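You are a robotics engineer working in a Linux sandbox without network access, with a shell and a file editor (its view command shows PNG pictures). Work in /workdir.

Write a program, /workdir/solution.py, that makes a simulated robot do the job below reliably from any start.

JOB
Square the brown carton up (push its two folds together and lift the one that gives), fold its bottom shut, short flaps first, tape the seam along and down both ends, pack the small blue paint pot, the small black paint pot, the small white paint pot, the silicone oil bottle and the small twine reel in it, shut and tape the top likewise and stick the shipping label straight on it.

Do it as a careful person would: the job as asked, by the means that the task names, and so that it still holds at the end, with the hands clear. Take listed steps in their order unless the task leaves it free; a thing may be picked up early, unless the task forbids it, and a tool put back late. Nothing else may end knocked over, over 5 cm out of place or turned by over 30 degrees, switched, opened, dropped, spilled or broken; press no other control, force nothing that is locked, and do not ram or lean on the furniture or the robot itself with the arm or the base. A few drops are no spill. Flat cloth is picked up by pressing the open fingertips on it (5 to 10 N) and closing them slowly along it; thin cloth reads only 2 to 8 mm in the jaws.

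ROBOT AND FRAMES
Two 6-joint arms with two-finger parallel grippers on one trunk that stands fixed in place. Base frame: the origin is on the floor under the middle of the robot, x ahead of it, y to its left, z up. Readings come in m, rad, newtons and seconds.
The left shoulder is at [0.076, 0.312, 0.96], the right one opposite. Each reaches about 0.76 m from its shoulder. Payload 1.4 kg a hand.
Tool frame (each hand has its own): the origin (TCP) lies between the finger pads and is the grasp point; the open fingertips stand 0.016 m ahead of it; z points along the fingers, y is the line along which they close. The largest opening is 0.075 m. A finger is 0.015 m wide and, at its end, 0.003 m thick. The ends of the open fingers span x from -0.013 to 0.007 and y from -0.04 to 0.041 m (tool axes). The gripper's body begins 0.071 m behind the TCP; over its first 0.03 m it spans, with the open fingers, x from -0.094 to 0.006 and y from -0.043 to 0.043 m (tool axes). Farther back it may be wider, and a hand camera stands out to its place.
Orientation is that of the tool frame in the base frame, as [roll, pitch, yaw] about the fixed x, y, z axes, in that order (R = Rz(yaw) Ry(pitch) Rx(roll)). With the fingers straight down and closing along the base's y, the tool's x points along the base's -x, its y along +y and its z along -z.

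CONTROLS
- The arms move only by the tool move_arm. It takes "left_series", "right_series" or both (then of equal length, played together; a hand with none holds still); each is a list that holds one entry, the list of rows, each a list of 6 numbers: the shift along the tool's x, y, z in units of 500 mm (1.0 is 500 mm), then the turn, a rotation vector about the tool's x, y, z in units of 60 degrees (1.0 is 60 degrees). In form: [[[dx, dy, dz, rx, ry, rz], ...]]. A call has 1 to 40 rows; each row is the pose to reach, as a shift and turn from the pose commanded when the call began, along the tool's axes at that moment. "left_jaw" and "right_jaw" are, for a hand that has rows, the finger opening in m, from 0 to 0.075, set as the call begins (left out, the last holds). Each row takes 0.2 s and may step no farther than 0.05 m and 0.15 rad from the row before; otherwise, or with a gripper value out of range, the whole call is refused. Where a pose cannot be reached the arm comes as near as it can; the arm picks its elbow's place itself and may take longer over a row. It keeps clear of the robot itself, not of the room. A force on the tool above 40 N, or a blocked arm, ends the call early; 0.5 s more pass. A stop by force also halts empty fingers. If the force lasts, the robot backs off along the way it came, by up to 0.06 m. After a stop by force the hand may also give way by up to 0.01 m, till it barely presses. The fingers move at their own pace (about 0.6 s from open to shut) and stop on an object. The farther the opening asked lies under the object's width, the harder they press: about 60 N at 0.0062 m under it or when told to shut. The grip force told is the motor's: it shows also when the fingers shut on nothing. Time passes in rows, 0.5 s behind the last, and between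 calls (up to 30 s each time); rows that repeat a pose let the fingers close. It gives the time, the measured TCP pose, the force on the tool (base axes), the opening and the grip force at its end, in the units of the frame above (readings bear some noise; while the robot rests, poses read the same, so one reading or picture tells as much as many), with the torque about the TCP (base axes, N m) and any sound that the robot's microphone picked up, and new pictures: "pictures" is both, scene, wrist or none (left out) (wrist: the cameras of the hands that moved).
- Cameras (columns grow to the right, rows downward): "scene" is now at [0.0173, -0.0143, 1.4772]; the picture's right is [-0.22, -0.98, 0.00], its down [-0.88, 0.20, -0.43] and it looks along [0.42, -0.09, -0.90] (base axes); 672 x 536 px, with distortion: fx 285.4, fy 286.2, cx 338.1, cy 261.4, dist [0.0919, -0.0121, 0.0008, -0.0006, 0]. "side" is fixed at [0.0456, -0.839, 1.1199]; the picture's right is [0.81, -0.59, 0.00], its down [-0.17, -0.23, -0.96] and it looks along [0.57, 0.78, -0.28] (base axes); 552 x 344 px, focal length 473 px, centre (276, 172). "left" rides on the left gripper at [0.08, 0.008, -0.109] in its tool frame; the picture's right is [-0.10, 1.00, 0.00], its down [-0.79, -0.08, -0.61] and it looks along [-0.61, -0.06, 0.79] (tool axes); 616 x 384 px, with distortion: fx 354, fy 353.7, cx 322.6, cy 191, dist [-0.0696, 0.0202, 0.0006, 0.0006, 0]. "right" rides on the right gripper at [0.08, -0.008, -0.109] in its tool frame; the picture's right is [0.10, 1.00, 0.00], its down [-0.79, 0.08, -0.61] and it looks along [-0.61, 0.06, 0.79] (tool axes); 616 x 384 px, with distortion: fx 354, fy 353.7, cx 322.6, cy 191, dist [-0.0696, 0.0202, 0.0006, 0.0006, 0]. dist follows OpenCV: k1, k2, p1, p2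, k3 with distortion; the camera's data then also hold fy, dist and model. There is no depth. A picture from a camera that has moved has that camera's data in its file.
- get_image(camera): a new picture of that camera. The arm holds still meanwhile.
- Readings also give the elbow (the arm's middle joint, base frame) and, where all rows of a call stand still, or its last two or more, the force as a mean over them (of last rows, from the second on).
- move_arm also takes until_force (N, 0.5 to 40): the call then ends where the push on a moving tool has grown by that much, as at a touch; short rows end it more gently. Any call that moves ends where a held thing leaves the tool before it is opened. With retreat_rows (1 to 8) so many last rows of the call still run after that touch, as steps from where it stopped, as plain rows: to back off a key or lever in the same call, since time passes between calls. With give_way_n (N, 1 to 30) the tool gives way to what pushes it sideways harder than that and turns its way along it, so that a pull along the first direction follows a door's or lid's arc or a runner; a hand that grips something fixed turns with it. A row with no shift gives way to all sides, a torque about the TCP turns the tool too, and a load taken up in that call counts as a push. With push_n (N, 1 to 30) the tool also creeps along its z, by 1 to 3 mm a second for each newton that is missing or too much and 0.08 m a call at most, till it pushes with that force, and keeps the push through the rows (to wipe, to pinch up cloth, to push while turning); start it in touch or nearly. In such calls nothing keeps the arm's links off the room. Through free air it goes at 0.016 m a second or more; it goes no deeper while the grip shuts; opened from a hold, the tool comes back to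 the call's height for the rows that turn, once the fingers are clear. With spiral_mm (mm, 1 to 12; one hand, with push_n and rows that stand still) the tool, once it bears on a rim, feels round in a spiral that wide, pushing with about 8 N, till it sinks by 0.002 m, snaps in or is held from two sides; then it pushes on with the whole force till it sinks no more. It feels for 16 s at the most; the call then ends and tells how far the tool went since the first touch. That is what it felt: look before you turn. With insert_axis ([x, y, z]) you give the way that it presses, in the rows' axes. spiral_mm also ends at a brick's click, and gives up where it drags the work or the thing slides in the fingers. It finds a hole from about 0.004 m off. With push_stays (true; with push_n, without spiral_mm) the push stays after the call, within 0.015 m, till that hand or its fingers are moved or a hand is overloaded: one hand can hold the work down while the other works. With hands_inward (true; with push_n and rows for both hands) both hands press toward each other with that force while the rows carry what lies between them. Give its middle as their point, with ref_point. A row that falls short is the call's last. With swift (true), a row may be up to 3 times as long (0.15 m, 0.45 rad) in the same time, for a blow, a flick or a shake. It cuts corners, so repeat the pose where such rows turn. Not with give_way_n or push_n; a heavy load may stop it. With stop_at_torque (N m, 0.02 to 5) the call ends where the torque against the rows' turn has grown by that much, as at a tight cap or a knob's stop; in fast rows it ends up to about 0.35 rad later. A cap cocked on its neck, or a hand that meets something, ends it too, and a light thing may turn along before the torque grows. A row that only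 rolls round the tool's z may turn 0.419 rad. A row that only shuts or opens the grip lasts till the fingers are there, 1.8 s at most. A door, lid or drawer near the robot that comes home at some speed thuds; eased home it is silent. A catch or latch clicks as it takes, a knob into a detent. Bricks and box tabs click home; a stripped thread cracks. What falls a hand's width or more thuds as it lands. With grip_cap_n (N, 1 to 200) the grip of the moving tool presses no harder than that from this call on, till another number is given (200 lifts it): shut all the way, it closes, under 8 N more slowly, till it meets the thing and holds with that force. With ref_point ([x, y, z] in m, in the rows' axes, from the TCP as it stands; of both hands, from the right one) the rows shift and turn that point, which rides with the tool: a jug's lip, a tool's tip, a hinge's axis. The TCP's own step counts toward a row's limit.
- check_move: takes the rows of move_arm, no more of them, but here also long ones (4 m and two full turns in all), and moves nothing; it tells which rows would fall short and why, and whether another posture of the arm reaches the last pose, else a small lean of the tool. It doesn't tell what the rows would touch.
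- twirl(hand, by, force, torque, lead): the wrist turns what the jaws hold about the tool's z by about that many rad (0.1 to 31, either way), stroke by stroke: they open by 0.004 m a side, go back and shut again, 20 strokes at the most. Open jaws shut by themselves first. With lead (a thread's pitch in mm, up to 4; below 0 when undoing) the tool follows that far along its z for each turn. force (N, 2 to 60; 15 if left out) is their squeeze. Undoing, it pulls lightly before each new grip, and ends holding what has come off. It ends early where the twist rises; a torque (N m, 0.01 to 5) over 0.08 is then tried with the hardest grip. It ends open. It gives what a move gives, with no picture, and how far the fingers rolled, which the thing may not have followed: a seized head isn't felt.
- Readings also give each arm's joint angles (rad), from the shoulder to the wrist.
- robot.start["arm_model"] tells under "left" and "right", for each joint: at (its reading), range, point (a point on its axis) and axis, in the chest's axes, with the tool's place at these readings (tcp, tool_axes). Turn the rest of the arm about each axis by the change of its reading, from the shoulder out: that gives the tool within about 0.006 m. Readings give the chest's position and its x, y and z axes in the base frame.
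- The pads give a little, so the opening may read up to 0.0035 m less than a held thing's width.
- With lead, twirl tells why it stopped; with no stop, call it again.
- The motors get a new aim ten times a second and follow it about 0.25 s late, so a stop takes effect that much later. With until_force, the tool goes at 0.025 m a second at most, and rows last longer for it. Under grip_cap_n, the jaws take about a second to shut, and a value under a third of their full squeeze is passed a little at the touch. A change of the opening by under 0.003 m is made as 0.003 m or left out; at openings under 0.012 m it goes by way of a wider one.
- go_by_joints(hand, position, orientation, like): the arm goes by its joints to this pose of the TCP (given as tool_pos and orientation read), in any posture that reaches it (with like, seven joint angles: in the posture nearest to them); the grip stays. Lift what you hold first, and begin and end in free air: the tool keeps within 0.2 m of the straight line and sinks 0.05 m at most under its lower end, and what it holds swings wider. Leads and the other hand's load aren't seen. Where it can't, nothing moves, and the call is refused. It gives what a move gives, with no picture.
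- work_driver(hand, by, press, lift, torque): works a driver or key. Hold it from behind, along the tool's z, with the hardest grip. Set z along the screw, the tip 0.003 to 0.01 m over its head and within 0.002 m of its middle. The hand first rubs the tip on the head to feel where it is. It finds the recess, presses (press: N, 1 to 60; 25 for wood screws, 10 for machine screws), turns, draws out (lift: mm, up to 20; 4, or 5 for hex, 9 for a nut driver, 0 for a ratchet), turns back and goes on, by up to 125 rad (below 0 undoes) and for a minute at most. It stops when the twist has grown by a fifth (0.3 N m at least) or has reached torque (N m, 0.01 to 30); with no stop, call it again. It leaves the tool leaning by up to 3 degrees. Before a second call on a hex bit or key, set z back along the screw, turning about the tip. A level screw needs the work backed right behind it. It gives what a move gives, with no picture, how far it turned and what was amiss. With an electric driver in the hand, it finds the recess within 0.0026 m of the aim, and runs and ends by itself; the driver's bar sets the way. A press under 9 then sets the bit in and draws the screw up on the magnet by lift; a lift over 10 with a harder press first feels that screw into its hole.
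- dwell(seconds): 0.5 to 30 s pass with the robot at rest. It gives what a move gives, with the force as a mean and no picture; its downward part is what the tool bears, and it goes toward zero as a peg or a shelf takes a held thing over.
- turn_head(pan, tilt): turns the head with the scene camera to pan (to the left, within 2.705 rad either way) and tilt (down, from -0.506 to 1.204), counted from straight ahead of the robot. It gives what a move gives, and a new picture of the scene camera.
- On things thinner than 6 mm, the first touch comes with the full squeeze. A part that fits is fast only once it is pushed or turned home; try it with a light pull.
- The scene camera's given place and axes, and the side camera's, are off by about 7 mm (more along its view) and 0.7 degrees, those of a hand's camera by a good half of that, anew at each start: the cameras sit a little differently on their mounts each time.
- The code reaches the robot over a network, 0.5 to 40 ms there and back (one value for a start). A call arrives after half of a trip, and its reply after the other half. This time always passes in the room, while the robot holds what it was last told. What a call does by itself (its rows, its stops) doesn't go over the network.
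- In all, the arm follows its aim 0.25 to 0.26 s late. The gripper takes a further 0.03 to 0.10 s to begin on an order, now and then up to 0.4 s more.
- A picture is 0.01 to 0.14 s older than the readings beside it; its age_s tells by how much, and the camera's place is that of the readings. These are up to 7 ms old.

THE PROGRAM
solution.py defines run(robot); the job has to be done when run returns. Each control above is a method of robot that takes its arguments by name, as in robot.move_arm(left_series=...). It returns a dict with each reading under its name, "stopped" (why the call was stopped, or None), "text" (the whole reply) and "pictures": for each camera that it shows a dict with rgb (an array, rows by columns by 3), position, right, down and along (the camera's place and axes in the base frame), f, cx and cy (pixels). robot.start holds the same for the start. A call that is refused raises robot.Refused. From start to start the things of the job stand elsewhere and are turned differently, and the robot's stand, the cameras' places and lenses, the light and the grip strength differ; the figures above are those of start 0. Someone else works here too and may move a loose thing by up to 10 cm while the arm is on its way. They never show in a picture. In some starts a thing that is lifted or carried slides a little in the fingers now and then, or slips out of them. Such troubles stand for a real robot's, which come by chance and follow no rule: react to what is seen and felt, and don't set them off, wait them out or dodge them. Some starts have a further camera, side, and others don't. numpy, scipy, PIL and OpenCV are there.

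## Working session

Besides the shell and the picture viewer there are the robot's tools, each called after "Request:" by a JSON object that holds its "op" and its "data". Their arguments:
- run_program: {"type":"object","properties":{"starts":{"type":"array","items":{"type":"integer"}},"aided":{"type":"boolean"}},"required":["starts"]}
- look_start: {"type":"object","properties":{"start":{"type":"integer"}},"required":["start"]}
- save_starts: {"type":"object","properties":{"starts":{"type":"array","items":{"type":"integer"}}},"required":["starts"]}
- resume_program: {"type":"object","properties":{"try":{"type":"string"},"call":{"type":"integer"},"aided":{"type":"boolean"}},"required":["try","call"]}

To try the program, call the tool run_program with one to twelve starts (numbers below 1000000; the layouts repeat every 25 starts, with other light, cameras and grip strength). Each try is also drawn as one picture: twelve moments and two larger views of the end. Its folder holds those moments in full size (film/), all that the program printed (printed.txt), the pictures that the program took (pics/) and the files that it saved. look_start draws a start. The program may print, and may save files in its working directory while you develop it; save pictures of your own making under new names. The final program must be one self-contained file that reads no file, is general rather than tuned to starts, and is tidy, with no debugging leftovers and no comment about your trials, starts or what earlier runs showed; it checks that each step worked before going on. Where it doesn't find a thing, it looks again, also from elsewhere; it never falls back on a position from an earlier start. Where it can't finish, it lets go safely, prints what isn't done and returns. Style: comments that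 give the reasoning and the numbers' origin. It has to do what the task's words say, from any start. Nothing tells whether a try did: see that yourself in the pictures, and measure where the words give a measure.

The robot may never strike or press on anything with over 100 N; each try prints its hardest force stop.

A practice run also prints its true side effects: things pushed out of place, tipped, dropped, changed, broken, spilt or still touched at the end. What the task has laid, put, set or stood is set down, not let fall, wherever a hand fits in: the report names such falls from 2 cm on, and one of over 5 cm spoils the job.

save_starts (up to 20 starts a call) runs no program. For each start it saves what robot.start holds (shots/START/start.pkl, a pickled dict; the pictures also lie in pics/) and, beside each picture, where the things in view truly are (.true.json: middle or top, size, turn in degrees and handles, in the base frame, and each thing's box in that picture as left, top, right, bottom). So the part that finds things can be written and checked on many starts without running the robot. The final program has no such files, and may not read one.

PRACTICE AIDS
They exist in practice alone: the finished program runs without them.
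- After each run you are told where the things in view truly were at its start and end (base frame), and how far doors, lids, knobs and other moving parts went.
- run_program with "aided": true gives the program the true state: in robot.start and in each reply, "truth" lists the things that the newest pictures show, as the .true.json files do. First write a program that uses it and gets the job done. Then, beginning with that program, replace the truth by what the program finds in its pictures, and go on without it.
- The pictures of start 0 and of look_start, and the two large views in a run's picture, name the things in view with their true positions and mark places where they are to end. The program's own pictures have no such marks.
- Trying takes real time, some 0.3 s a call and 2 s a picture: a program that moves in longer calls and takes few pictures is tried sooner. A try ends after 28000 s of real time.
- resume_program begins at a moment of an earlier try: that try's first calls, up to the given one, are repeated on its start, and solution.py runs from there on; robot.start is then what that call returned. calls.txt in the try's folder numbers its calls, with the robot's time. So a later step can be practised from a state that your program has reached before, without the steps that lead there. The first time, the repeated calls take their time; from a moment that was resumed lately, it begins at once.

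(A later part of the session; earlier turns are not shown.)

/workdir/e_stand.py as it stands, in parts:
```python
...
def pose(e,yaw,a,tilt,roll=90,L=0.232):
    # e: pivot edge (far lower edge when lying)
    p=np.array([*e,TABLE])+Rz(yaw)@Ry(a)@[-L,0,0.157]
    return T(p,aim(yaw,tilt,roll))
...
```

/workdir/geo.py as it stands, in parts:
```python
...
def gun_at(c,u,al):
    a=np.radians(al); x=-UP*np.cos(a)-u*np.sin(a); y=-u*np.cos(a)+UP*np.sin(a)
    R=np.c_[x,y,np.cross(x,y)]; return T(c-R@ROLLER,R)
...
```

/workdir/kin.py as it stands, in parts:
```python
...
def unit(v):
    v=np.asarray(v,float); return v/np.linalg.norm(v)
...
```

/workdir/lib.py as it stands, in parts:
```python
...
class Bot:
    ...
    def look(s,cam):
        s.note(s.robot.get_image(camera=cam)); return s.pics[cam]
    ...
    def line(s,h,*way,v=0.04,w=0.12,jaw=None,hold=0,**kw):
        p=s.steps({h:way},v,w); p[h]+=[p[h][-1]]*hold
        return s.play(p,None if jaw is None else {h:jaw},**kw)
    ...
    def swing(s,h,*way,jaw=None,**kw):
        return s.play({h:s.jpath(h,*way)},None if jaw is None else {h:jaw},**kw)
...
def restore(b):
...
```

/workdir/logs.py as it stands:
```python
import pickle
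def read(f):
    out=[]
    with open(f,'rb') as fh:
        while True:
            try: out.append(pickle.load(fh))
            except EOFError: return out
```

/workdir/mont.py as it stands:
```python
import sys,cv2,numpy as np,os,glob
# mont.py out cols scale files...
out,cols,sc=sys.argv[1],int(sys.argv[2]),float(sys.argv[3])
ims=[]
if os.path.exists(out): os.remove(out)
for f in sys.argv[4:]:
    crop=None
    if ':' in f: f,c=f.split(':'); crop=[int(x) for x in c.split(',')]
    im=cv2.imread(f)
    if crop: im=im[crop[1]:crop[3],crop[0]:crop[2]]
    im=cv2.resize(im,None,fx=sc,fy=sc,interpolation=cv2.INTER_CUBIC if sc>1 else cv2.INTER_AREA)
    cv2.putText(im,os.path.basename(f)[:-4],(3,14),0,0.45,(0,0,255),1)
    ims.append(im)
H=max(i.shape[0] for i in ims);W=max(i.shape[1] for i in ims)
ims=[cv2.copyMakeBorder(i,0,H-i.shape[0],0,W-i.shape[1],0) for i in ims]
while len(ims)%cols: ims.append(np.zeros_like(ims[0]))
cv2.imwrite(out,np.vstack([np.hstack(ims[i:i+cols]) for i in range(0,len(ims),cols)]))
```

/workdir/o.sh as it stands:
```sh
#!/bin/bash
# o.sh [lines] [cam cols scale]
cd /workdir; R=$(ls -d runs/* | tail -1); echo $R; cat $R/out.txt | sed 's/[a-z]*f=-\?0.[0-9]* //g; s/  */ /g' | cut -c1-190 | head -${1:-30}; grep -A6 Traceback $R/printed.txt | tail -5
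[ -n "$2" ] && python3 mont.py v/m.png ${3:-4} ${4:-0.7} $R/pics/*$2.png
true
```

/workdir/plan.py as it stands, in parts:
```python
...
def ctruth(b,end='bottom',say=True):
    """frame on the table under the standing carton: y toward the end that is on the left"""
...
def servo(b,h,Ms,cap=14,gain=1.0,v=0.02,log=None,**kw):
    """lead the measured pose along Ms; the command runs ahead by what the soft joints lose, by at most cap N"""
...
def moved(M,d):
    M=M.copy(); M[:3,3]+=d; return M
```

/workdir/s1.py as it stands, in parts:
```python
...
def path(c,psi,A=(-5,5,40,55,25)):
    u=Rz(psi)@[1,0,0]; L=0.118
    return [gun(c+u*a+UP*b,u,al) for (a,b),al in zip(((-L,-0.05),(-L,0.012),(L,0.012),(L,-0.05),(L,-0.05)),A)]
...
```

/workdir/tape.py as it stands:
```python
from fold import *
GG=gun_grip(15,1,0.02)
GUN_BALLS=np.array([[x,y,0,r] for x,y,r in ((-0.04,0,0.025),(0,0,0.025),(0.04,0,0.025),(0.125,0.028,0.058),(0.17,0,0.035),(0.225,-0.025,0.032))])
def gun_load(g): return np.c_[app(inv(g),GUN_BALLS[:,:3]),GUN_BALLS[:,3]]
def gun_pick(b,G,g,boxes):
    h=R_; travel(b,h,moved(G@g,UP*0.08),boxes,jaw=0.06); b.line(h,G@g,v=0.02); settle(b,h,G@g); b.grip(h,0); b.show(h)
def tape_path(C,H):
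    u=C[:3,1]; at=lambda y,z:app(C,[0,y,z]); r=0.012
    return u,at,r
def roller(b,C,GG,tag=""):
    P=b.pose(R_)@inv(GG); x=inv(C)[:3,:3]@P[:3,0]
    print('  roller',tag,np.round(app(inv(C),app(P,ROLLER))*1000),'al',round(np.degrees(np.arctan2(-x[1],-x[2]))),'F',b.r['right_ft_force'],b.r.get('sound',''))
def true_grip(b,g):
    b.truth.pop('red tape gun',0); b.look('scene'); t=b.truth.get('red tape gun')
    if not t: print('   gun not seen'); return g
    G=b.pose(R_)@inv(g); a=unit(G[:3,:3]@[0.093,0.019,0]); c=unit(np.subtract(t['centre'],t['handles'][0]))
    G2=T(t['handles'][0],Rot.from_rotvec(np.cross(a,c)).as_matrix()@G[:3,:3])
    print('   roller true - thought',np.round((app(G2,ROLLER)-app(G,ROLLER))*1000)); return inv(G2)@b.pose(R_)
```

Request:
{"op": "resume_program", "data": {"try": "runs/041_start15", "call": 296, "aided": true}}

```text
start 15: the program ran to its end; ended at 294 s after 27 calls; force stops 0; side effects: pk carton back bottom is still touched; pk gun is still touched; picture: runs/042_start15/film.png
truly, at the start (base frame, m): brown carton middle [0.475, -0.122, 0.742], turned -90.0 degrees; small blue paint pot middle [0.383, 0.095, 0.776], turned 95.0 degrees; brown carton inside top [0.43, -0.122, 0.821], turned -90.0 degrees; small black paint pot middle [0.366, 0.171, 0.776], turned 103.0 degrees; small white paint pot middle [0.349, 0.247, 0.776], turned 111.0 degrees; silicone oil bottle middle [0.454, 0.144, 0.783], turned 103.0 degrees; small twine reel middle [0.434, 0.232, 0.772], turned -77.0 degrees; shipping label middle [0.589, 0.14, 0.815], turned -90.0 degrees; brown carton left bottom flap middle [0.389, -0.094, 0.748], turned to 0.0 degrees (shut 90.0, open 0.0); brown carton front bottom flap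 middle [0.385, -0.122, 0.742], turned to 0.0 degrees (shut 90.0, open 0.0); brown carton left wall middle [0.475, -0.094, 0.748], turned to 2.0 degrees (shut 90.0, open 0.0); brown carton back bottom flap middle [0.385, -0.277, 0.751], turned to 0.0 degrees (shut 90.0, open 0.0); brown carton right bottom flap middle [0.389, -0.305, 0.744], turned to -0.0 degrees (shut 90.0, open 0.0); brown carton back wall middle [0.475, -0.277, 0.751], turned to 178.0 degrees (shut 90.0, open 0.0); brown carton right wall middle [0.475, -0.305, 0.744], turned to 2.0 degrees (shut 90.0, open 0.0); brown carton left top flap middle [0.561, -0.094, 0.748], turned to 0.0 degrees (shut 90.0, open 0.0)
truly, at the end (base frame, m): brown carton middle [0.348, -0.22, 0.869], turned -70.0 degrees; small blue paint pot middle [0.383, 0.095, 0.776], turned 95.0 degrees; brown carton inside top [0.422, -0.193, 0.914], turned -70.0 degrees; small black paint pot middle [0.366, 0.171, 0.776], turned 103.0 degrees; small white paint pot middle [0.349, 0.247, 0.776], turned 111.0 degrees; silicone oil bottle middle [0.454, 0.144, 0.783], turned 103.0 degrees; small twine reel middle [0.434, 0.232, 0.772], turned -77.0 degrees; shipping label middle [0.589, 0.14, 0.815], turned -90.0 degrees; brown carton left bottom flap middle [0.399, -0.133, 0.916], turned to 90.0 degrees (shut 90.0, open 0.0); brown carton back bottom flap middle [0.462, -0.185, 0.919], turned to 90.3 degrees (shut 90.0, open 0.0); brown carton left wall middle [0.387, -0.095, 0.869], turned to 87.5 degrees (shut 90.0, open 0.0); brown carton front bottom flap middle [0.385, -0.206, 0.919], turned to 90.3 degrees (shut 90.0, open 0.0); red tape gun middle [0.433, -0.229, 1.084], turned -67.0 degrees; brown carton back wall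 middle [0.499, -0.171, 0.869], turned to 92.5 degrees (shut 90.0, open 0.0); brown carton right bottom flap middle [0.448, -0.258, 0.916], turned to 90.0 degrees (shut 90.0, open 0.0); brown carton left top flap middle [0.387, -0.095, 0.783], turned to 0.0 degrees (shut 90.0, open 0.0)
truly, parts that move: brown carton left bottom flap turns from 90 (shut) to 0 (open) degrees: 0 at the start, 0 to 90 on the way, 90 at the end; brown carton front bottom flap turns from 90 (shut) to 0 (open) degrees: 0 at the start, 0 to 90.3 on the way, 90.3 at the end; brown carton left wall turns from 90 (shut) to 0 (open) degrees: 2 at the start, 2 to 87.5 on the way, 87.5 at the end; brown carton back bottom flap turns from 90 (shut) to 0 (open) degrees: 0 at the start, 0 to 90.3 on the way, 90.3 at the end; brown carton right bottom flap turns from 90 (shut) to 0 (open) degrees: -0 at the start, -0 to 90 on the way, 90 at the end; brown carton back wall turns from 90 (shut) to 0 (open) degrees: 178 at the start, 92.5 to 178 on the way, 92.5 at the end; brown carton right wall turns from 90 (shut) to 0 (open) degrees: 2 at the start, 2 to 87.5 on the way, 87.5 at the end; brown carton left top flap turns from 90 (shut) to 0 (open) degrees: 0 at the start, 0 to 0 on the way, 0 at the end
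```

```bash
cd /workdir && ./o.sh 50 | grep -v off; R=$(ls -d runs/* | tail -1); python3 - <<EOF
import cv2,glob,numpy as np
F=sorted(glob.glob('$R/pics/*side.png'))[-4:]
I=[cv2.resize(cv2.imread(f)[40:300,130:400],None,fx=1.3,fy=1.3,interpolation=cv2.INTER_CUBIC) for f in F]
cv2.imwrite('v/m.png',np.hstack(I))
EOF
tail -1 $R/calls.txt | cut -c1-40
```

```text
runs/042_start15
restored from /workdir/runs/041_start15/log.pkl
 roller true - thought [-30. 12. 5.]
 roller (-0.13, 0.122, 0) [ -0. -130. 122.] al 0 F [2.0, -0.4, -2.9] 
 roller true - thought [-0. 1. 1.]
 roller (-0.108, 0.122, 0) [ 2. -116. 123.] al 1 F [1.8, -1.8, -3.2] 
 C [ 0.423 -0.196 0.916] 20 bb=90.3 fb=88.5 lb=90.0 rb=90.0 lw=87.5 rw=87.5
 roller (-0.11, 0.16699999999999998, 0) [ 2. -115. 171.] al 1 F [0.3, -2.0, -5.6] 
 C [ 0.423 -0.196 0.916] 20 bb=90.3 fb=88.5 lb=90.0 rb=90.0 lw=87.5
 roller (-0.09, 0.189, 8) [ -1. -81. 195.] al 6 F [1.2, 0.0, -1.4] 
 C [ 0.423 -0.196 0.916] 20 bb=90.3 fb=88.6 lb=90.0 rb=90.0 lw=87.5
 roller true - thought [-1. 1. 1.]
 roller (-0.03, 0.187, 18) [ 4. -30. 191.] al 18 F [1.3, -0.1, -0.6] 
 C [ 0.423 -0.196 0.916] 20 bb=90.3 fb=90.3 lb=90.0 rb=90.0 lw=87.5
 roller true - thought [-3. -2. 2.]
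[]
323 294.4 s get_image
```

View /workdir/v/m.png

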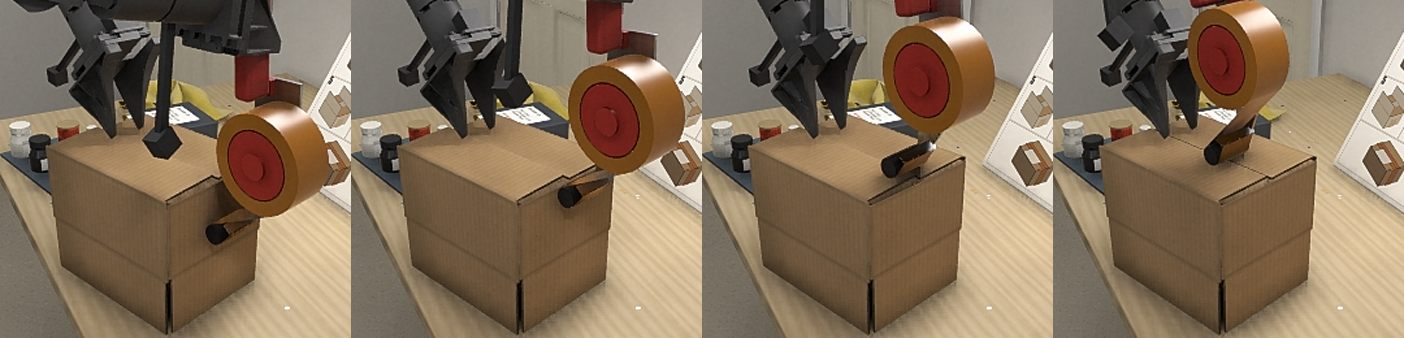

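```bash
cd /workdir && ls v | head -60; for r in 002 003 004 005; do echo $r $(ls runs/${r}_*/pics/*.png | xargs -n1 basename | tr '\n' ' '); done; python3 - <<EOF
import cv2,glob,numpy as np
F=sorted(glob.glob('runs/042_start15/pics/*side.png'))[-4:]
I=[cv2.resize(cv2.imread(F[i])[y:y+75,x:x+90],None,fx=5,fy=5,interpolation=cv2.INTER_CUBIC) for i,x,y in ((0,275,175),(2,260,120),(3,240,105))]
cv2.imwrite('v/m.png',np.hstack(I))
EOF
```

```text
m.png
m2.png
s0_scene.png
s0_side.png
002
003 000_left.png 000_right.png 000_scene.png 000_side.png 001_right.png 002_right.png 003_right.png 005_right.png 006_right.png 008_right.png 011_scene.png 012_left.png 013_left.png
004 000_left.png 000_right.png 000_scene.png 000_side.png 002_right.png 008_left.png 008_scene.png 010_left.png 010_scene.png 012_left.png 012_scene.png
005 000_left.png 000_right.png 000_scene.png 000_side.png 001_right.png 002_right.png 003_right.png 005_right.png 005_scene.png 006_scene.png 007_left.png 008_left.png 010_left.png 011_left.png 012_left.png 015_right.png 015_scene.png 016_side.pngls: cannot access 'runs/002_*/pics/*.png': No such file or directory
basename: missing operand
Try 'basename --help' for more information.
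```

View /workdir/v/m.png

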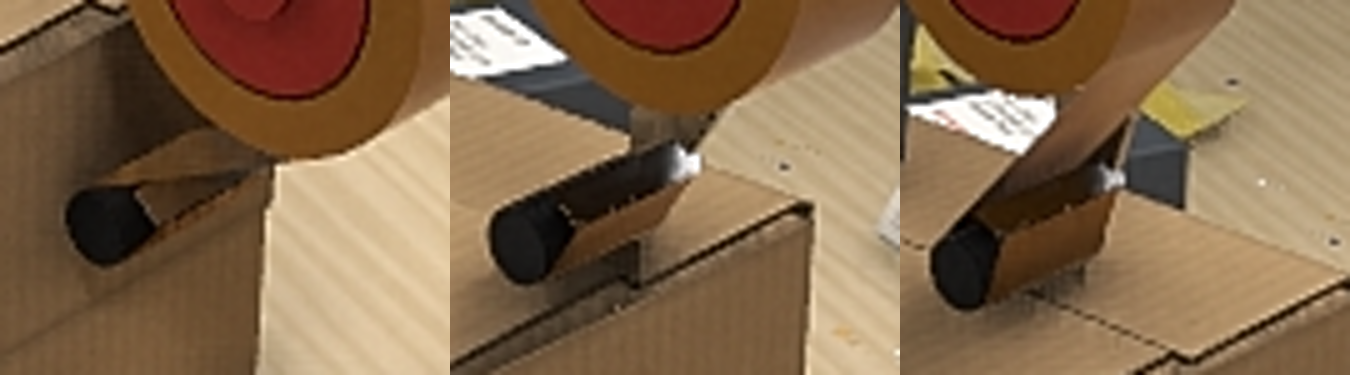

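```bash
cd /workdir && cat >> tape.py <<'EOF'
def lean_on(b,h,M,n,F,at,weight=0,sink=0.004,**kw):
    """one step toward pose M while the point `at` (tool axes) pushes along n with F newtons"""
    P=b.pose(h); n=unit(n); M=moved(M,n*min(n@(app(P,at)-app(M,at)),sink))
    q=ik(h,M)[0]; qm=ik(h,P)[0]; d=ik(h,b.cmd[h])[0]-qm
    W=np.linalg.solve(jac(h,qm).T,KP*d); now=n@(W[:3]-weight*UP)
    last=getattr(b,'push',{}).get(h)
    if last is not None: d-=jac(h,qm).T@np.r_[last,np.cross(P[:3,:3]@at,last)]/KP
    push=n*(F-now)+(0 if last is None else n*(n@last)); push=n*np.clip(n@push,0.6*F,F+3)
    d+=jac(h,q).T@np.r_[push,np.cross(M[:3,:3]@at,push)]/KP; b.push={h:push}
    b.line(h,fk(h,np.clip(q+d,LO+0.005,HI-0.005)),v=0.012,**kw); return now
def crops(b): b.look('side')
EOF
cat > solution.py <<'EOF'
import sys; sys.path.insert(0,'/workdir')
from tape import *
def run(robot):
    sys.stdout=open('out.txt','w',buffering=1)
    b=Bot(robot); restore(b); H=0.177; h='right'
    C=T([0.422,-0.196,0.74],Rz(20)); g=true_grip(b,GG); at=app(inv(g),ROLLER)
    u=C[:3,1]; A=lambda y,z,al:gun_at(app(C,[0,y,z]),u,al)@g
    def go(n,F,*ps):
        for p in ps: f=lean_on(b,h,A(*p),n,F,at,GUN_W,sink=0.02)
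        roller(b,C,g,(F,round(f,1))); 
    servo(b,h,[A(-0.135,H-0.07,0),A(-0.125,H-0.07,0)]); 
    for F,z in ((3,0.07),(5,0.058),(7,0.046),(9,0.034)):
        go(u,F,(-0.118,H-z,0),(-0.118,H-z+0.006,0),(-0.118,H-z+0.012,0)); C=ctruth(b); b.look('side')
    print([(n,v) for n,v in b.truth.items() if 'tape' in n and 'gun' not in n])
EOF
cat > crop.py <<'EOF'
import cv2,glob,sys,numpy as np
# crop.py n x0 y0 x1 y1 scale [cols] [cam]
R=sorted(glob.glob('runs/*'))[-1]; n,x0,y0,x1,y1=map(int,sys.argv[1:6]); s=float(sys.argv[6]); cols=int(sys.argv[7]) if len(sys.argv)>7 else n
F=sorted(glob.glob(R+'/pics/*%s.png'%(sys.argv[8] if len(sys.argv)>8 else 'side')))[-n:]
I=[cv2.resize(cv2.imread(f)[y0:y1,x0:x1],None,fx=s,fy=s,interpolation=cv2.INTER_CUBIC) for f in F]
while len(I)%cols: I.append(I[0]*0)
cv2.imwrite('v/m.png',np.vstack([np.hstack(I[i:i+cols]) for i in range(0,len(I),cols)]))
print(open(R+'/calls.txt').read().split('\n')[-2][:30])
EOF
```

```text
(no output)
```

Request:
{"op": "resume_program", "data": {"try": "runs/041_start15", "call": 296, "aided": true}}

```text
start 15: the program ran to its end; ended at 293 s after 23 calls; force stops 0; side effects: pk carton back bottom is still touched; pk carton front bottom is still touched; pk gun is still touched; picture: runs/043_start15/film.png
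truly, at the start (base frame, m): brown carton middle [0.475, -0.122, 0.742], turned -90.0 degrees; small blue paint pot middle [0.383, 0.095, 0.776], turned 95.0 degrees; brown carton inside top [0.43, -0.122, 0.821], turned -90.0 degrees; small black paint pot middle [0.366, 0.171, 0.776], turned 103.0 degrees; small white paint pot middle [0.349, 0.247, 0.776], turned 111.0 degrees; silicone oil bottle middle [0.454, 0.144, 0.783], turned 103.0 degrees; small twine reel middle [0.434, 0.232, 0.772], turned -77.0 degrees; shipping label middle [0.589, 0.14, 0.815], turned -90.0 degrees; brown carton left bottom flap middle [0.389, -0.094, 0.748], turned to 0.0 degrees (shut 90.0, open 0.0); brown carton front bottom flap middle [0.385, -0.122, 0.742], turned to 0.0 degrees (shut 90.0, open 0.0); brown carton left wall middle [0.475, -0.094, 0.748], turned to 2.0 degrees (shut 90.0, open 0.0); brown carton back bottom flap middle [0.385, -0.277, 0.751], turned to 0.0 degrees (shut 90.0, open 0.0); brown carton right bottom flap middle [0.389, -0.305, 0.744], turned to -0.0 degrees (shut 90.0, open 0.0); brown carton back wall middle [0.475, -0.277, 0.751], turned to 178.0 degrees (shut 90.0, open 0.0); brown carton right wall middle [0.475, -0.305, 0.744], turned to 2.0 degrees (shut 90.0, open 0.0); brown carton left top flap middle [0.561, -0.094, 0.748], turned to 0.0 degrees (shut 90.0, open 0.0)
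truly, at the end (base frame, m): brown carton middle [0.345, -0.216, 0.869], turned -71.0 degrees; small blue paint pot middle [0.383, 0.095, 0.776], turned 95.0 degrees; brown carton inside top [0.42, -0.191, 0.914], turned -71.0 degrees; small black paint pot middle [0.366, 0.171, 0.776], turned 103.0 degrees; small white paint pot middle [0.349, 0.247, 0.776], turned 111.0 degrees; silicone oil bottle middle [0.454, 0.144, 0.783], turned 103.0 degrees; small twine reel middle [0.434, 0.232, 0.772], turned -77.0 degrees; shipping label middle [0.589, 0.14, 0.815], turned -90.0 degrees; brown carton left bottom flap middle [0.398, -0.13, 0.916], turned to 90.0 degrees (shut 90.0, open 0.0); brown carton back bottom flap middle [0.46, -0.184, 0.919], turned to 90.3 degrees (shut 90.0, open 0.0); brown carton front bottom flap middle [0.382, -0.203, 0.921], turned to 88.5 degrees (shut 90.0, open 0.0); brown carton left wall middle [0.387, -0.092, 0.869], turned to 87.5 degrees (shut 90.0, open 0.0); red tape gun middle [0.475, -0.346, 1.035], turned -55.0 degrees; brown carton back wall middle [0.497, -0.172, 0.869], turned to 92.5 degrees (shut 90.0, open 0.0); brown carton right bottom flap middle [0.444, -0.257, 0.916], turned to 90.0 degrees (shut 90.0, open 0.0); brown carton left top flap middle [0.387, -0.093, 0.783], turned to 0.0 degrees (shut 90.0, open 0.0)
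truly, parts that move: brown carton left bottom flap turns from 90 (shut) to 0 (open) degrees: 0 at the start, 0 to 90 on the way, 90 at the end; brown carton front bottom flap turns from 90 (shut) to 0 (open) degrees: 0 at the start, 0 to 88.5 on the way, 88.5 at the end; brown carton left wall turns from 90 (shut) to 0 (open) degrees: 2 at the start, 2 to 87.5 on the way, 87.5 at the end; brown carton back bottom flap turns from 90 (shut) to 0 (open) degrees: 0 at the start, 0 to 90.3 on the way, 90.3 at the end; brown carton right bottom flap turns from 90 (shut) to 0 (open) degrees: -0 at the start, -0 to 90 on the way, 90 at the end; brown carton back wall turns from 90 (shut) to 0 (open) degrees: 178 at the start, 92.5 to 178 on the way, 92.5 at the end; brown carton right wall turns from 90 (shut) to 0 (open) degrees: 2 at the start, 2 to 2 on the way, 2 at the end; brown carton left top flap turns from 90 (shut) to 0 (open) degrees: 0 at the start, 0 to 0 on the way, 0 at the end
```

```bash
cd /workdir && ./o.sh 50 | grep -v off; python3 crop.py 4 210 130 370 300 2
```

```text
runs/043_start15
restored from /workdir/runs/041_start15/log.pkl
 roller true - thought [-30. 12. 5.]
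 roller (3, np.float64(3.8)) [ -2. -117. 114.] al 0 F [1.1, -1.0, -5.4] 
 C [ 0.423 -0.196 0.916] 20 bb=90.3 fb=88.5 lb=90.0 rb=90.0 lw=87.5
 roller (5, np.float64(8.1)) [ 2. -114. 132.] al 1 F [1.4, -1.8, -5.5] 
 C [ 0.423 -0.196 0.916] 20 bb=90.3 fb=88.5 lb=90.0 rb=90.0 lw=87.5
 roller (7, np.float64(7.4)) [ -4. -103. 140.] al -1 F [2.9, -7.8, -5.1] 
 C [ 0.423 -0.196 0.916] 20 bb=90.3 fb=88.5 lb=90.0 rb=90.0 lw=87.5
 roller (9, np.float64(5.0)) [ -4. -96. 152.] al -1 F [2.0, -9.3, -6.2] 
 C [ 0.421 -0.194 0.916] 19 bb=90.3 fb=88.5 lb=90.0 rb=90.0 lw=87.5
[]
319 293.1 s get_image
```

View /workdir/v/m.png

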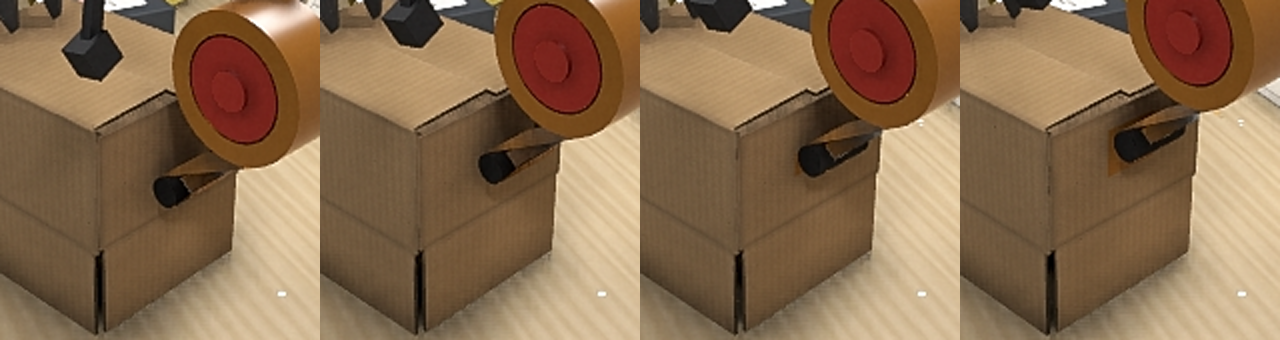

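```bash
cd /workdir && cat > solution.py <<'EOF'
import sys; sys.path.insert(0,'/workdir')
from tape import *
def run(robot):
    sys.stdout=open('out.txt','w',buffering=1)
    b=Bot(robot); restore(b); H=0.177; h='right'
    C=T([0.421,-0.194,0.74],Rz(19)); g=true_grip(b,GG); at=app(inv(g),ROLLER)
    u=C[:3,1]; A=lambda y,z,al:gun_at(app(C,[0,y,z]),u,al)@g; b.push={h:u*9}
    def go(n,F,*ps):
        for p in ps: f=lean_on(b,h,A(*p),n,F,at,GUN_W,sink=0.02)
        roller(b,C,g,(F,round(float(f),1))); 
    go(u,5,(-0.118,H-0.015,0)); go(u,2,(-0.118,H-0.005,0)); g=true_grip(b,g); at=app(inv(g),ROLLER)
    def free(*ps): servo(b,h,[A(*p) for p in ps],cap=14,v=0.01); roller(b,C,g,ps[-1]); b.push={}
    free((-0.118,H+0.005,2),(-0.112,H+0.016,5),(-0.1,H+0.018,8)); ctruth(b); b.look('side')
    free((-0.085,H+0.018,10),(-0.07,H+0.018,12),(-0.055,H+0.018,14)); ctruth(b); b.look('side'); g=true_grip(b,g); at=app(inv(g),ROLLER)
    go(-UP,3,(-0.045,H+0.015,15),(-0.035,H+0.015,16)); ctruth(b); b.look('side')
    go(-UP,6,(-0.025,H+0.015,17),(-0.015,H+0.015,18)); ctruth(b); b.look('side'); g=true_grip(b,g)
    print([(n,v) for n,v in b.truth.items() if 'tape' in n and 'gun' not in n])
EOF
```

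```text
(no output)
```

Request:
{"op": "resume_program", "data": {"try": "runs/043_start15", "call": 319, "aided": true}}

```text
start 15: the program ran to its end; ended at 305 s after 24 calls; force stops 0; side effects: pk carton back bottom is still touched; pk gun is still touched; picture: runs/044_start15/film.png
truly, at the start (base frame, m): brown carton middle [0.475, -0.122, 0.742], turned -90.0 degrees; small blue paint pot middle [0.383, 0.095, 0.776], turned 95.0 degrees; brown carton inside top [0.43, -0.122, 0.821], turned -90.0 degrees; small black paint pot middle [0.366, 0.171, 0.776], turned 103.0 degrees; small white paint pot middle [0.349, 0.247, 0.776], turned 111.0 degrees; silicone oil bottle middle [0.454, 0.144, 0.783], turned 103.0 degrees; small twine reel middle [0.434, 0.232, 0.772], turned -77.0 degrees; shipping label middle [0.589, 0.14, 0.815], turned -90.0 degrees; brown carton left bottom flap middle [0.389, -0.094, 0.748], turned to 0.0 degrees (shut 90.0, open 0.0); brown carton front bottom flap middle [0.385, -0.122, 0.742], turned to 0.0 degrees (shut 90.0, open 0.0); brown carton left wall middle [0.475, -0.094, 0.748], turned to 2.0 degrees (shut 90.0, open 0.0); brown carton back bottom flap middle [0.385, -0.277, 0.751], turned to 0.0 degrees (shut 90.0, open 0.0); brown carton right bottom flap middle [0.389, -0.305, 0.744], turned to -0.0 degrees (shut 90.0, open 0.0); brown carton back wall middle [0.475, -0.277, 0.751], turned to 178.0 degrees (shut 90.0, open 0.0); brown carton right wall middle [0.475, -0.305, 0.744], turned to 2.0 degrees (shut 90.0, open 0.0); brown carton left top flap middle [0.561, -0.094, 0.748], turned to 0.0 degrees (shut 90.0, open 0.0)
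truly, at the end (base frame, m): brown carton middle [0.345, -0.216, 0.869], turned -71.0 degrees; small blue paint pot middle [0.383, 0.095, 0.776], turned 95.0 degrees; brown carton inside top [0.42, -0.191, 0.914], turned -71.0 degrees; small black paint pot middle [0.366, 0.171, 0.776], turned 103.0 degrees; small white paint pot middle [0.349, 0.247, 0.776], turned 111.0 degrees; silicone oil bottle middle [0.454, 0.144, 0.783], turned 103.0 degrees; small twine reel middle [0.434, 0.232, 0.772], turned -77.0 degrees; shipping label middle [0.589, 0.14, 0.815], turned -90.0 degrees; brown carton left bottom flap middle [0.398, -0.13, 0.916], turned to 90.0 degrees (shut 90.0, open 0.0); brown carton back bottom flap middle [0.46, -0.184, 0.919], turned to 90.3 degrees (shut 90.0, open 0.0); brown carton left wall middle [0.388, -0.092, 0.869], turned to 87.5 degrees (shut 90.0, open 0.0); brown carton front bottom flap middle [0.383, -0.203, 0.92], turned to 89.3 degrees (shut 90.0, open 0.0); red tape gun middle [0.424, -0.215, 1.084], turned -69.0 degrees; brown carton back wall middle [0.498, -0.172, 0.869], turned to 92.5 degrees (shut 90.0, open 0.0); brown carton right bottom flap middle [0.444, -0.257, 0.916], turned to 90.0 degrees (shut 90.0, open 0.0); brown carton left top flap middle [0.388, -0.092, 0.783], turned to 0.0 degrees (shut 90.0, open 0.0)
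truly, parts that move: brown carton left bottom flap turns from 90 (shut) to 0 (open) degrees: 0 at the start, 0 to 90 on the way, 90 at the end; brown carton front bottom flap turns from 90 (shut) to 0 (open) degrees: 0 at the start, 0 to 89.3 on the way, 89.3 at the end; brown carton left wall turns from 90 (shut) to 0 (open) degrees: 2 at the start, 2 to 87.5 on the way, 87.5 at the end; brown carton back bottom flap turns from 90 (shut) to 0 (open) degrees: 0 at the start, 0 to 90.3 on the way, 90.3 at the end; brown carton right bottom flap turns from 90 (shut) to 0 (open) degrees: -0 at the start, -0 to 90 on the way, 90 at the end; brown carton back wall turns from 90 (shut) to 0 (open) degrees: 178 at the start, 92.5 to 178 on the way, 92.5 at the end; brown carton right wall turns from 90 (shut) to 0 (open) degrees: 2 at the start, 2 to 2 on the way, 2 at the end; brown carton left top flap turns from 90 (shut) to 0 (open) degrees: 0 at the start, 0 to 0 on the way, 0 at the end
```

```bash
cd /workdir && ./o.sh 50 | grep -v off; python3 crop.py 4 190 100 350 270 2
```

```text
runs/044_start15
restored from /workdir/runs/043_start15/log.pkl
 roller true - thought [-23. -5. 1.]
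 roller (5, 7.7) [ -0. -119. 167.] al 1 F [1.0, -7.9, -5.1] 
 roller (2, 2.9) [ 2. -120. 172.] al 0 F [-0.9, -4.3, -4.4] 
 roller true - thought [2. 5. 0.]
 roller (-0.1, 0.19499999999999998, 8) [ -5. -101. 194.] al 8 F [0.8, -0.7, -2.8] 
 C [ 0.421 -0.194 0.916] 19 bb=90.3 fb=89.3 lb=90.0 rb=90.0 lw=87.5
 roller (-0.055, 0.19499999999999998, 14) [ 2. -54. 195.] al 14 F [0.4, 1.4, -1.7] 
 C [ 0.421 -0.194 0.916] 19 bb=90.3 fb=89.3 lb=90.0 rb=90.0 lw=87.5
 roller true - thought [-12. 13. 0.]
 roller (3, 10.6) [ -1. -39. 194.] al 16 F [1.6, 0.0, 1.1] 
 C [ 0.421 -0.194 0.916] 19 bb=90.3 fb=89.3 lb=90.0 rb=90.0 lw=87.5
 roller (6, 10.0) [ -3. -16. 193.] al 18 F [-0.3, -0.8, 1.6] 
 C [ 0.421 -0.194 0.916] 19 bb=90.3 fb=89.3 lb=90.0 rb=90.0 lw=87.5
 roller true - thought [-2. -1. 2.]
[]
343 305.0 s get_image
```

View /workdir/v/m.png

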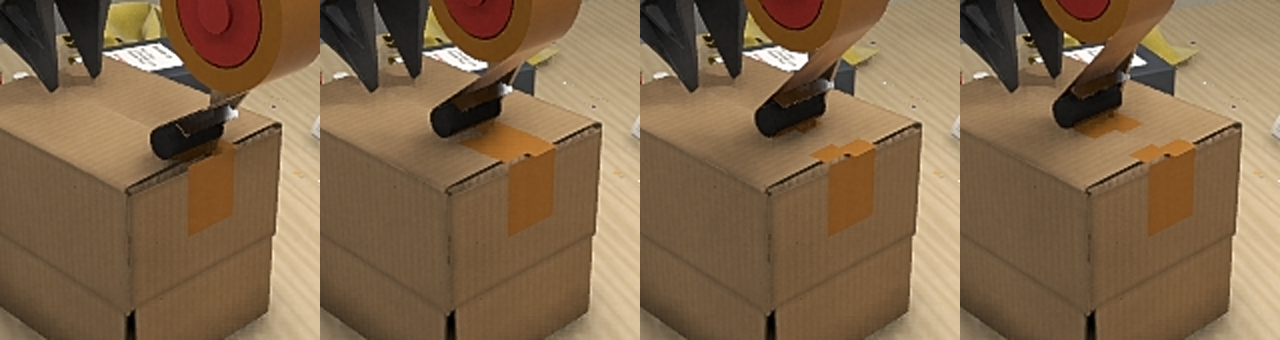

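```bash
cd /workdir && cat > solution.py <<'EOF'
import sys; sys.path.insert(0,'/workdir')
from tape import *
def run(robot):
    sys.stdout=open('out.txt','w',buffering=1)
    b=Bot(robot); restore(b); H=0.177; h='right'
    C=T([0.421,-0.194,0.74],Rz(19)); g=true_grip(b,GG); at=app(inv(g),ROLLER)
    u=C[:3,1]; A=lambda y,z,al:gun_at(app(C,[0,y,z]),u,al)@g; b.push={h:-UP*6}
    def go(n,F,*ps):
        for p in ps: f=lean_on(b,h,A(*p),n,F,at,GUN_W,sink=0.02)
        roller(b,C,g,(F,round(float(f),1))); 
    def free(*ps): servo(b,h,[A(*p) for p in ps],cap=14,v=0.01); roller(b,C,g,ps[-1]); b.push={}
    M=b.pose(L); b.line(L,M,moved(M,[0,0.05,0.04]),v=0.02); b.swing(L,T([0.5,0.28,0.97],aim(-50,65))); ctruth(b); b.look('side')
    go(-UP,4,(0,H+0.015,20),(0.015,H+0.015,22),(0.03,H+0.015,25))
    go(-UP,2,(0.045,H+0.015,28),(0.06,H+0.015,31)); ctruth(b); b.look('side')
    go(-UP,4,(0.075,H+0.015,35),(0.09,H+0.015,40),(0.1,H+0.015,44)); C=ctruth(b); b.look('side'); g=true_grip(b,g); at=app(inv(g),ROLLER)
    go(-UP,1,(0.105,H+0.015,48))
    free((0.115,H+0.012,52),(0.122,H,55),(0.122,H-0.015,55),(0.121,H-0.03,55),(0.12,H-0.045,55),(0.119,H-0.06,55),(0.119,H-0.075,55)); ctruth(b); b.look('side'); b.look('left')
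    for al in (45,35,25,15): free((0.125+(45-al)*0.0005,H-0.075,al)); ctruth(b); b.look('left')
    free((0.16,H-0.06,15),(0.18,H+0.02,15)); ctruth(b); b.look('left'); b.look('side')
EOF
```

```text
(no output)
```

Request:
{"op": "resume_program", "data": {"try": "runs/044_start15", "call": 343, "aided": true}}

```text
start 15: the program ran to its end; ended at 336 s after 46 calls; force stops 0; side effects: pk gun is still touched; picture: runs/045_start15/film.png
truly, at the start (base frame, m): brown carton middle [0.475, -0.122, 0.742], turned -90.0 degrees; small blue paint pot middle [0.383, 0.095, 0.776], turned 95.0 degrees; brown carton inside top [0.43, -0.122, 0.821], turned -90.0 degrees; small black paint pot middle [0.366, 0.171, 0.776], turned 103.0 degrees; small white paint pot middle [0.349, 0.247, 0.776], turned 111.0 degrees; silicone oil bottle middle [0.454, 0.144, 0.783], turned 103.0 degrees; small twine reel middle [0.434, 0.232, 0.772], turned -77.0 degrees; shipping label middle [0.589, 0.14, 0.815], turned -90.0 degrees; brown carton left bottom flap middle [0.389, -0.094, 0.748], turned to 0.0 degrees (shut 90.0, open 0.0); brown carton front bottom flap middle [0.385, -0.122, 0.742], turned to 0.0 degrees (shut 90.0, open 0.0); brown carton left wall middle [0.475, -0.094, 0.748], turned to 2.0 degrees (shut 90.0, open 0.0); brown carton back bottom flap middle [0.385, -0.277, 0.751], turned to 0.0 degrees (shut 90.0, open 0.0); brown carton right bottom flap middle [0.389, -0.305, 0.744], turned to -0.0 degrees (shut 90.0, open 0.0); brown carton back wall middle [0.475, -0.277, 0.751], turned to 178.0 degrees (shut 90.0, open 0.0); brown carton right wall middle [0.475, -0.305, 0.744], turned to 2.0 degrees (shut 90.0, open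 0.0); brown carton left top flap middle [0.561, -0.094, 0.748], turned to 0.0 degrees (shut 90.0, open 0.0)
truly, at the end (base frame, m): brown carton middle [0.357, -0.253, 0.869], turned -70.0 degrees; small blue paint pot middle [0.383, 0.095, 0.776], turned 95.0 degrees; brown carton inside top [0.431, -0.226, 0.914], turned -70.0 degrees; small black paint pot middle [0.366, 0.171, 0.776], turned 103.0 degrees; small white paint pot middle [0.349, 0.247, 0.776], turned 111.0 degrees; silicone oil bottle middle [0.454, 0.144, 0.783], turned 103.0 degrees; small twine reel middle [0.434, 0.232, 0.772], turned -77.0 degrees; shipping label middle [0.589, 0.14, 0.815], turned -90.0 degrees; red tape gun middle [0.372, -0.032, 1.086], turned -63.0 degrees; order board middle [0.407, 0.18, 0.743], turned 103.0 degrees; label feeder middle [0.615, 0.14, 0.777], turned -90.0 degrees; yellow towel middle [0.685, 0.336, 0.762], its own corners [[0.629, 0.38, 0.741], [0.591, 0.296, 0.768], [0.617, 0.269, 0.741], [0.825, 0.274, 0.743]], 28% lying open; brown carton left bottom flap middle [0.408, -0.166, 0.916], turned to 90.0 degrees (shut 90.0, open 0.0); brown carton left wall middle [0.396, -0.129, 0.869], turned to 87.5 degrees (shut 90.0, open 0.0); brown carton back bottom flap middle [0.471, -0.218, 0.92], turned to 90.1 degrees (shut 90.0, open 0.0); brown carton front bottom flap middle [0.394, -0.24, 0.92], turned to 89.4 degrees (shut 90.0, open 0.0)
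truly, parts that move: brown carton left bottom flap turns from 90 (shut) to 0 (open) degrees: 0 at the start, 0 to 90 on the way, 90 at the end; brown carton front bottom flap turns from 90 (shut) to 0 (open) degrees: 0 at the start, 0 to 89.4 on the way, 89.4 at the end; brown carton left wall turns from 90 (shut) to 0 (open) degrees: 2 at the start, 2 to 87.5 on the way, 87.5 at the end; brown carton back bottom flap turns from 90 (shut) to 0 (open) degrees: 0 at the start, 0 to 90.3 on the way, 90.1 at the end; brown carton right bottom flap turns from 90 (shut) to 0 (open) degrees: -0 at the start, -0 to 90 on the way, 90 at the end; brown carton back wall turns from 90 (shut) to 0 (open) degrees: 178 at the start, 92.5 to 178 on the way, 92.5 at the end; brown carton right wall turns from 90 (shut) to 0 (open) degrees: 2 at the start, 2 to 2 on the way, 2 at the end; brown carton left top flap turns from 90 (shut) to 0 (open) degrees: 0 at the start, 0 to 0 on the way, 0 at the end
```

```bash
cd /workdir && ./o.sh 60 | grep -v off; python3 crop.py 5 120 60 360 280 1.2; cp v/m.png v/m2.png; python3 crop.py 6 0 0 616 384 0.7 3 left
```

```text
runs/045_start15
restored from /workdir/runs/044_start15/log.pkl
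 roller true - thought [-35. 12. -1.]
 C [ 0.421 -0.194 0.916] 19 bb=90.3 fb=89.4 lb=90.0 rb=90.0
 roller (4, -0.7) [ -1. 27. 194.] al 25 F [-0.6, -0.8, 2.4] 
 roller (2, 1.6) [ 3. 65. 194.] al 30 F [-0.8, -1.0, -0.8] 
 C [ 0.421 -0.194 0.92 ] 19 bb=90.2 fb=89.4 lb=90.0 lw=87.5
 roller (4, 3.9) [ 3. 105. 193.] al 43 F [0.1, -1.7, 1.3] 
 C [ 0.421 -0.194 0.92 ] 19 bb=90.2 fb=89.4 lb=90.0 lw=87.5
 roller true - thought [-8. -4. 0.]
 roller (1, 3.5) [ 2. 112. 194.] al 47 F [-0.3, -0.9, -2.0] 
 roller (0.119, 0.102, 55) [ 2. 119. 102.] al 55 F [-0.1, -0.4, -3.2] 
 C [ 0.421 -0.196 0.92 ] 19 bb=90.2 fb=89.4 lb=90.0 lw=87.5
 roller (0.125, 0.102, 45) [ -2. 121. 95.] al 47 F [0.1, 2.3, -4.7] 
 C [ 0.421 -0.197 0.92 ] 19 bb=90.2 fb=89.4 lb=90.0 lw=87.5
 roller (0.13, 0.102, 35) [ -3. 127. 102.] al 36 F [0.3, 2.0, -3.5] 
 C [ 0.422 -0.2 0.92 ] 19 bb=90.2 fb=89.4 lb=90.0 lw=87.5
 roller (0.135, 0.102, 25) [ -1. 132. 104.] al 26 F [1.0, 1.7, -3.5] 
 C [ 0.426 -0.21 0.92 ] 20 bb=90.1 fb=89.4 lb=90.0 lw=87.5
 roller (0.14, 0.102, 15) [ -1. 136. 100.] al 16 F [0.8, 1.8, -3.1] 
 C [ 0.432 -0.227 0.92 ] 20 bb=90.1 fb=89.4 lb=90.0 lw=87.5
 roller (0.18, 0.19699999999999998, 15) [ -1. 180. 198.] al 15 F [-0.8, -0.8, -5.8] 
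 C [ 0.432 -0.229 0.92 ] 20 bb=90.1 fb=89.4 lb=90.0 lw=87.5
389 336.0 s get_image
389 336.0 s get_image
```

View /workdir/v/m2.png

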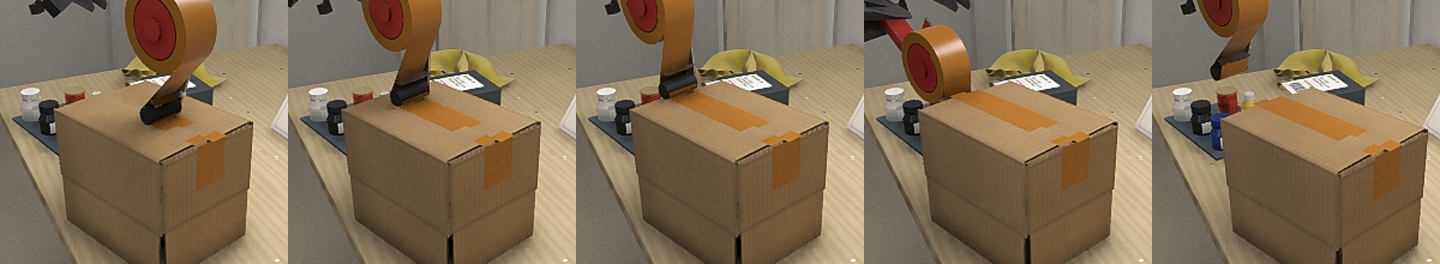

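View /workdir/v/m.png

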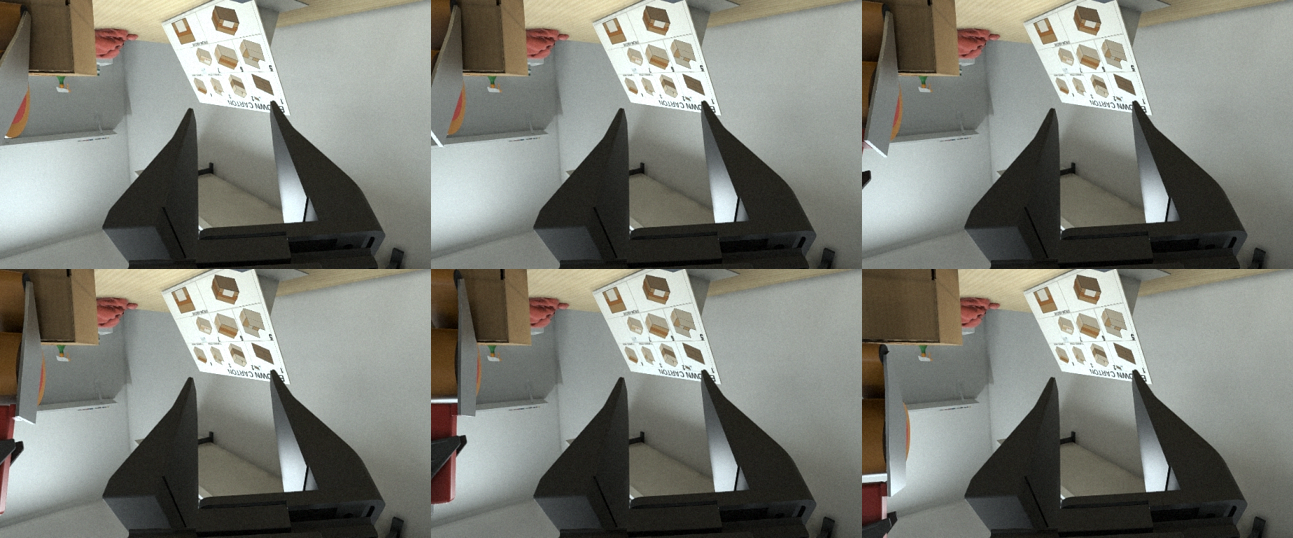

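```bash
cd /workdir && python3 - <<'EOF'
import cv2,glob,numpy as np
R=sorted(glob.glob('runs/*'))[-1]
a=cv2.resize(cv2.imread(sorted(glob.glob(R+'/pics/*scene.png'))[-1])[190:330,290:450],None,fx=3.2,fy=3.2,interpolation=cv2.INTER_CUBIC)
b=cv2.resize(cv2.imread(sorted(glob.glob(R+'/pics/*left.png'))[-1])[0:140,0:160],None,fx=3.2,fy=3.2,interpolation=cv2.INTER_CUBIC)
cv2.imwrite('v/m.png',np.hstack([a,b]))
EOF
grep -i -c sound runs/045_start15/calls.txt; python3 - <<'EOF'
import logs
for e in logs.read('/workdir/runs/045_start15/log.pkl'):
    t=e['r']['text']
    if 'sound' in e['r'] or 'heard' in t or 'Sound' in t: print(e['n'],e['r'].get('sound'))
print(e['r'].keys())
EOF
```

```text
0
5 None
6 None
7 None
8 None
9 None
22 None
dict_keys(['stopped', 'text', 'time', 'left_tool_pos', 'left_orientation', 'left_ft_force', 'left_wrist_torque', 'left_opening', 'left_finger_force', 'left_joint angles', 'left_elbow', 'right_tool_pos', 'right_orientation', 'right_ft_force', 'right_wrist_torque', 'right_opening', 'right_finger_force', 'right_joint angles', 'right_elbow', "right joints allow a turn about the tool's z of", 'chest position', 'chest axes', 'head pan, tilt', 'truth'])
```

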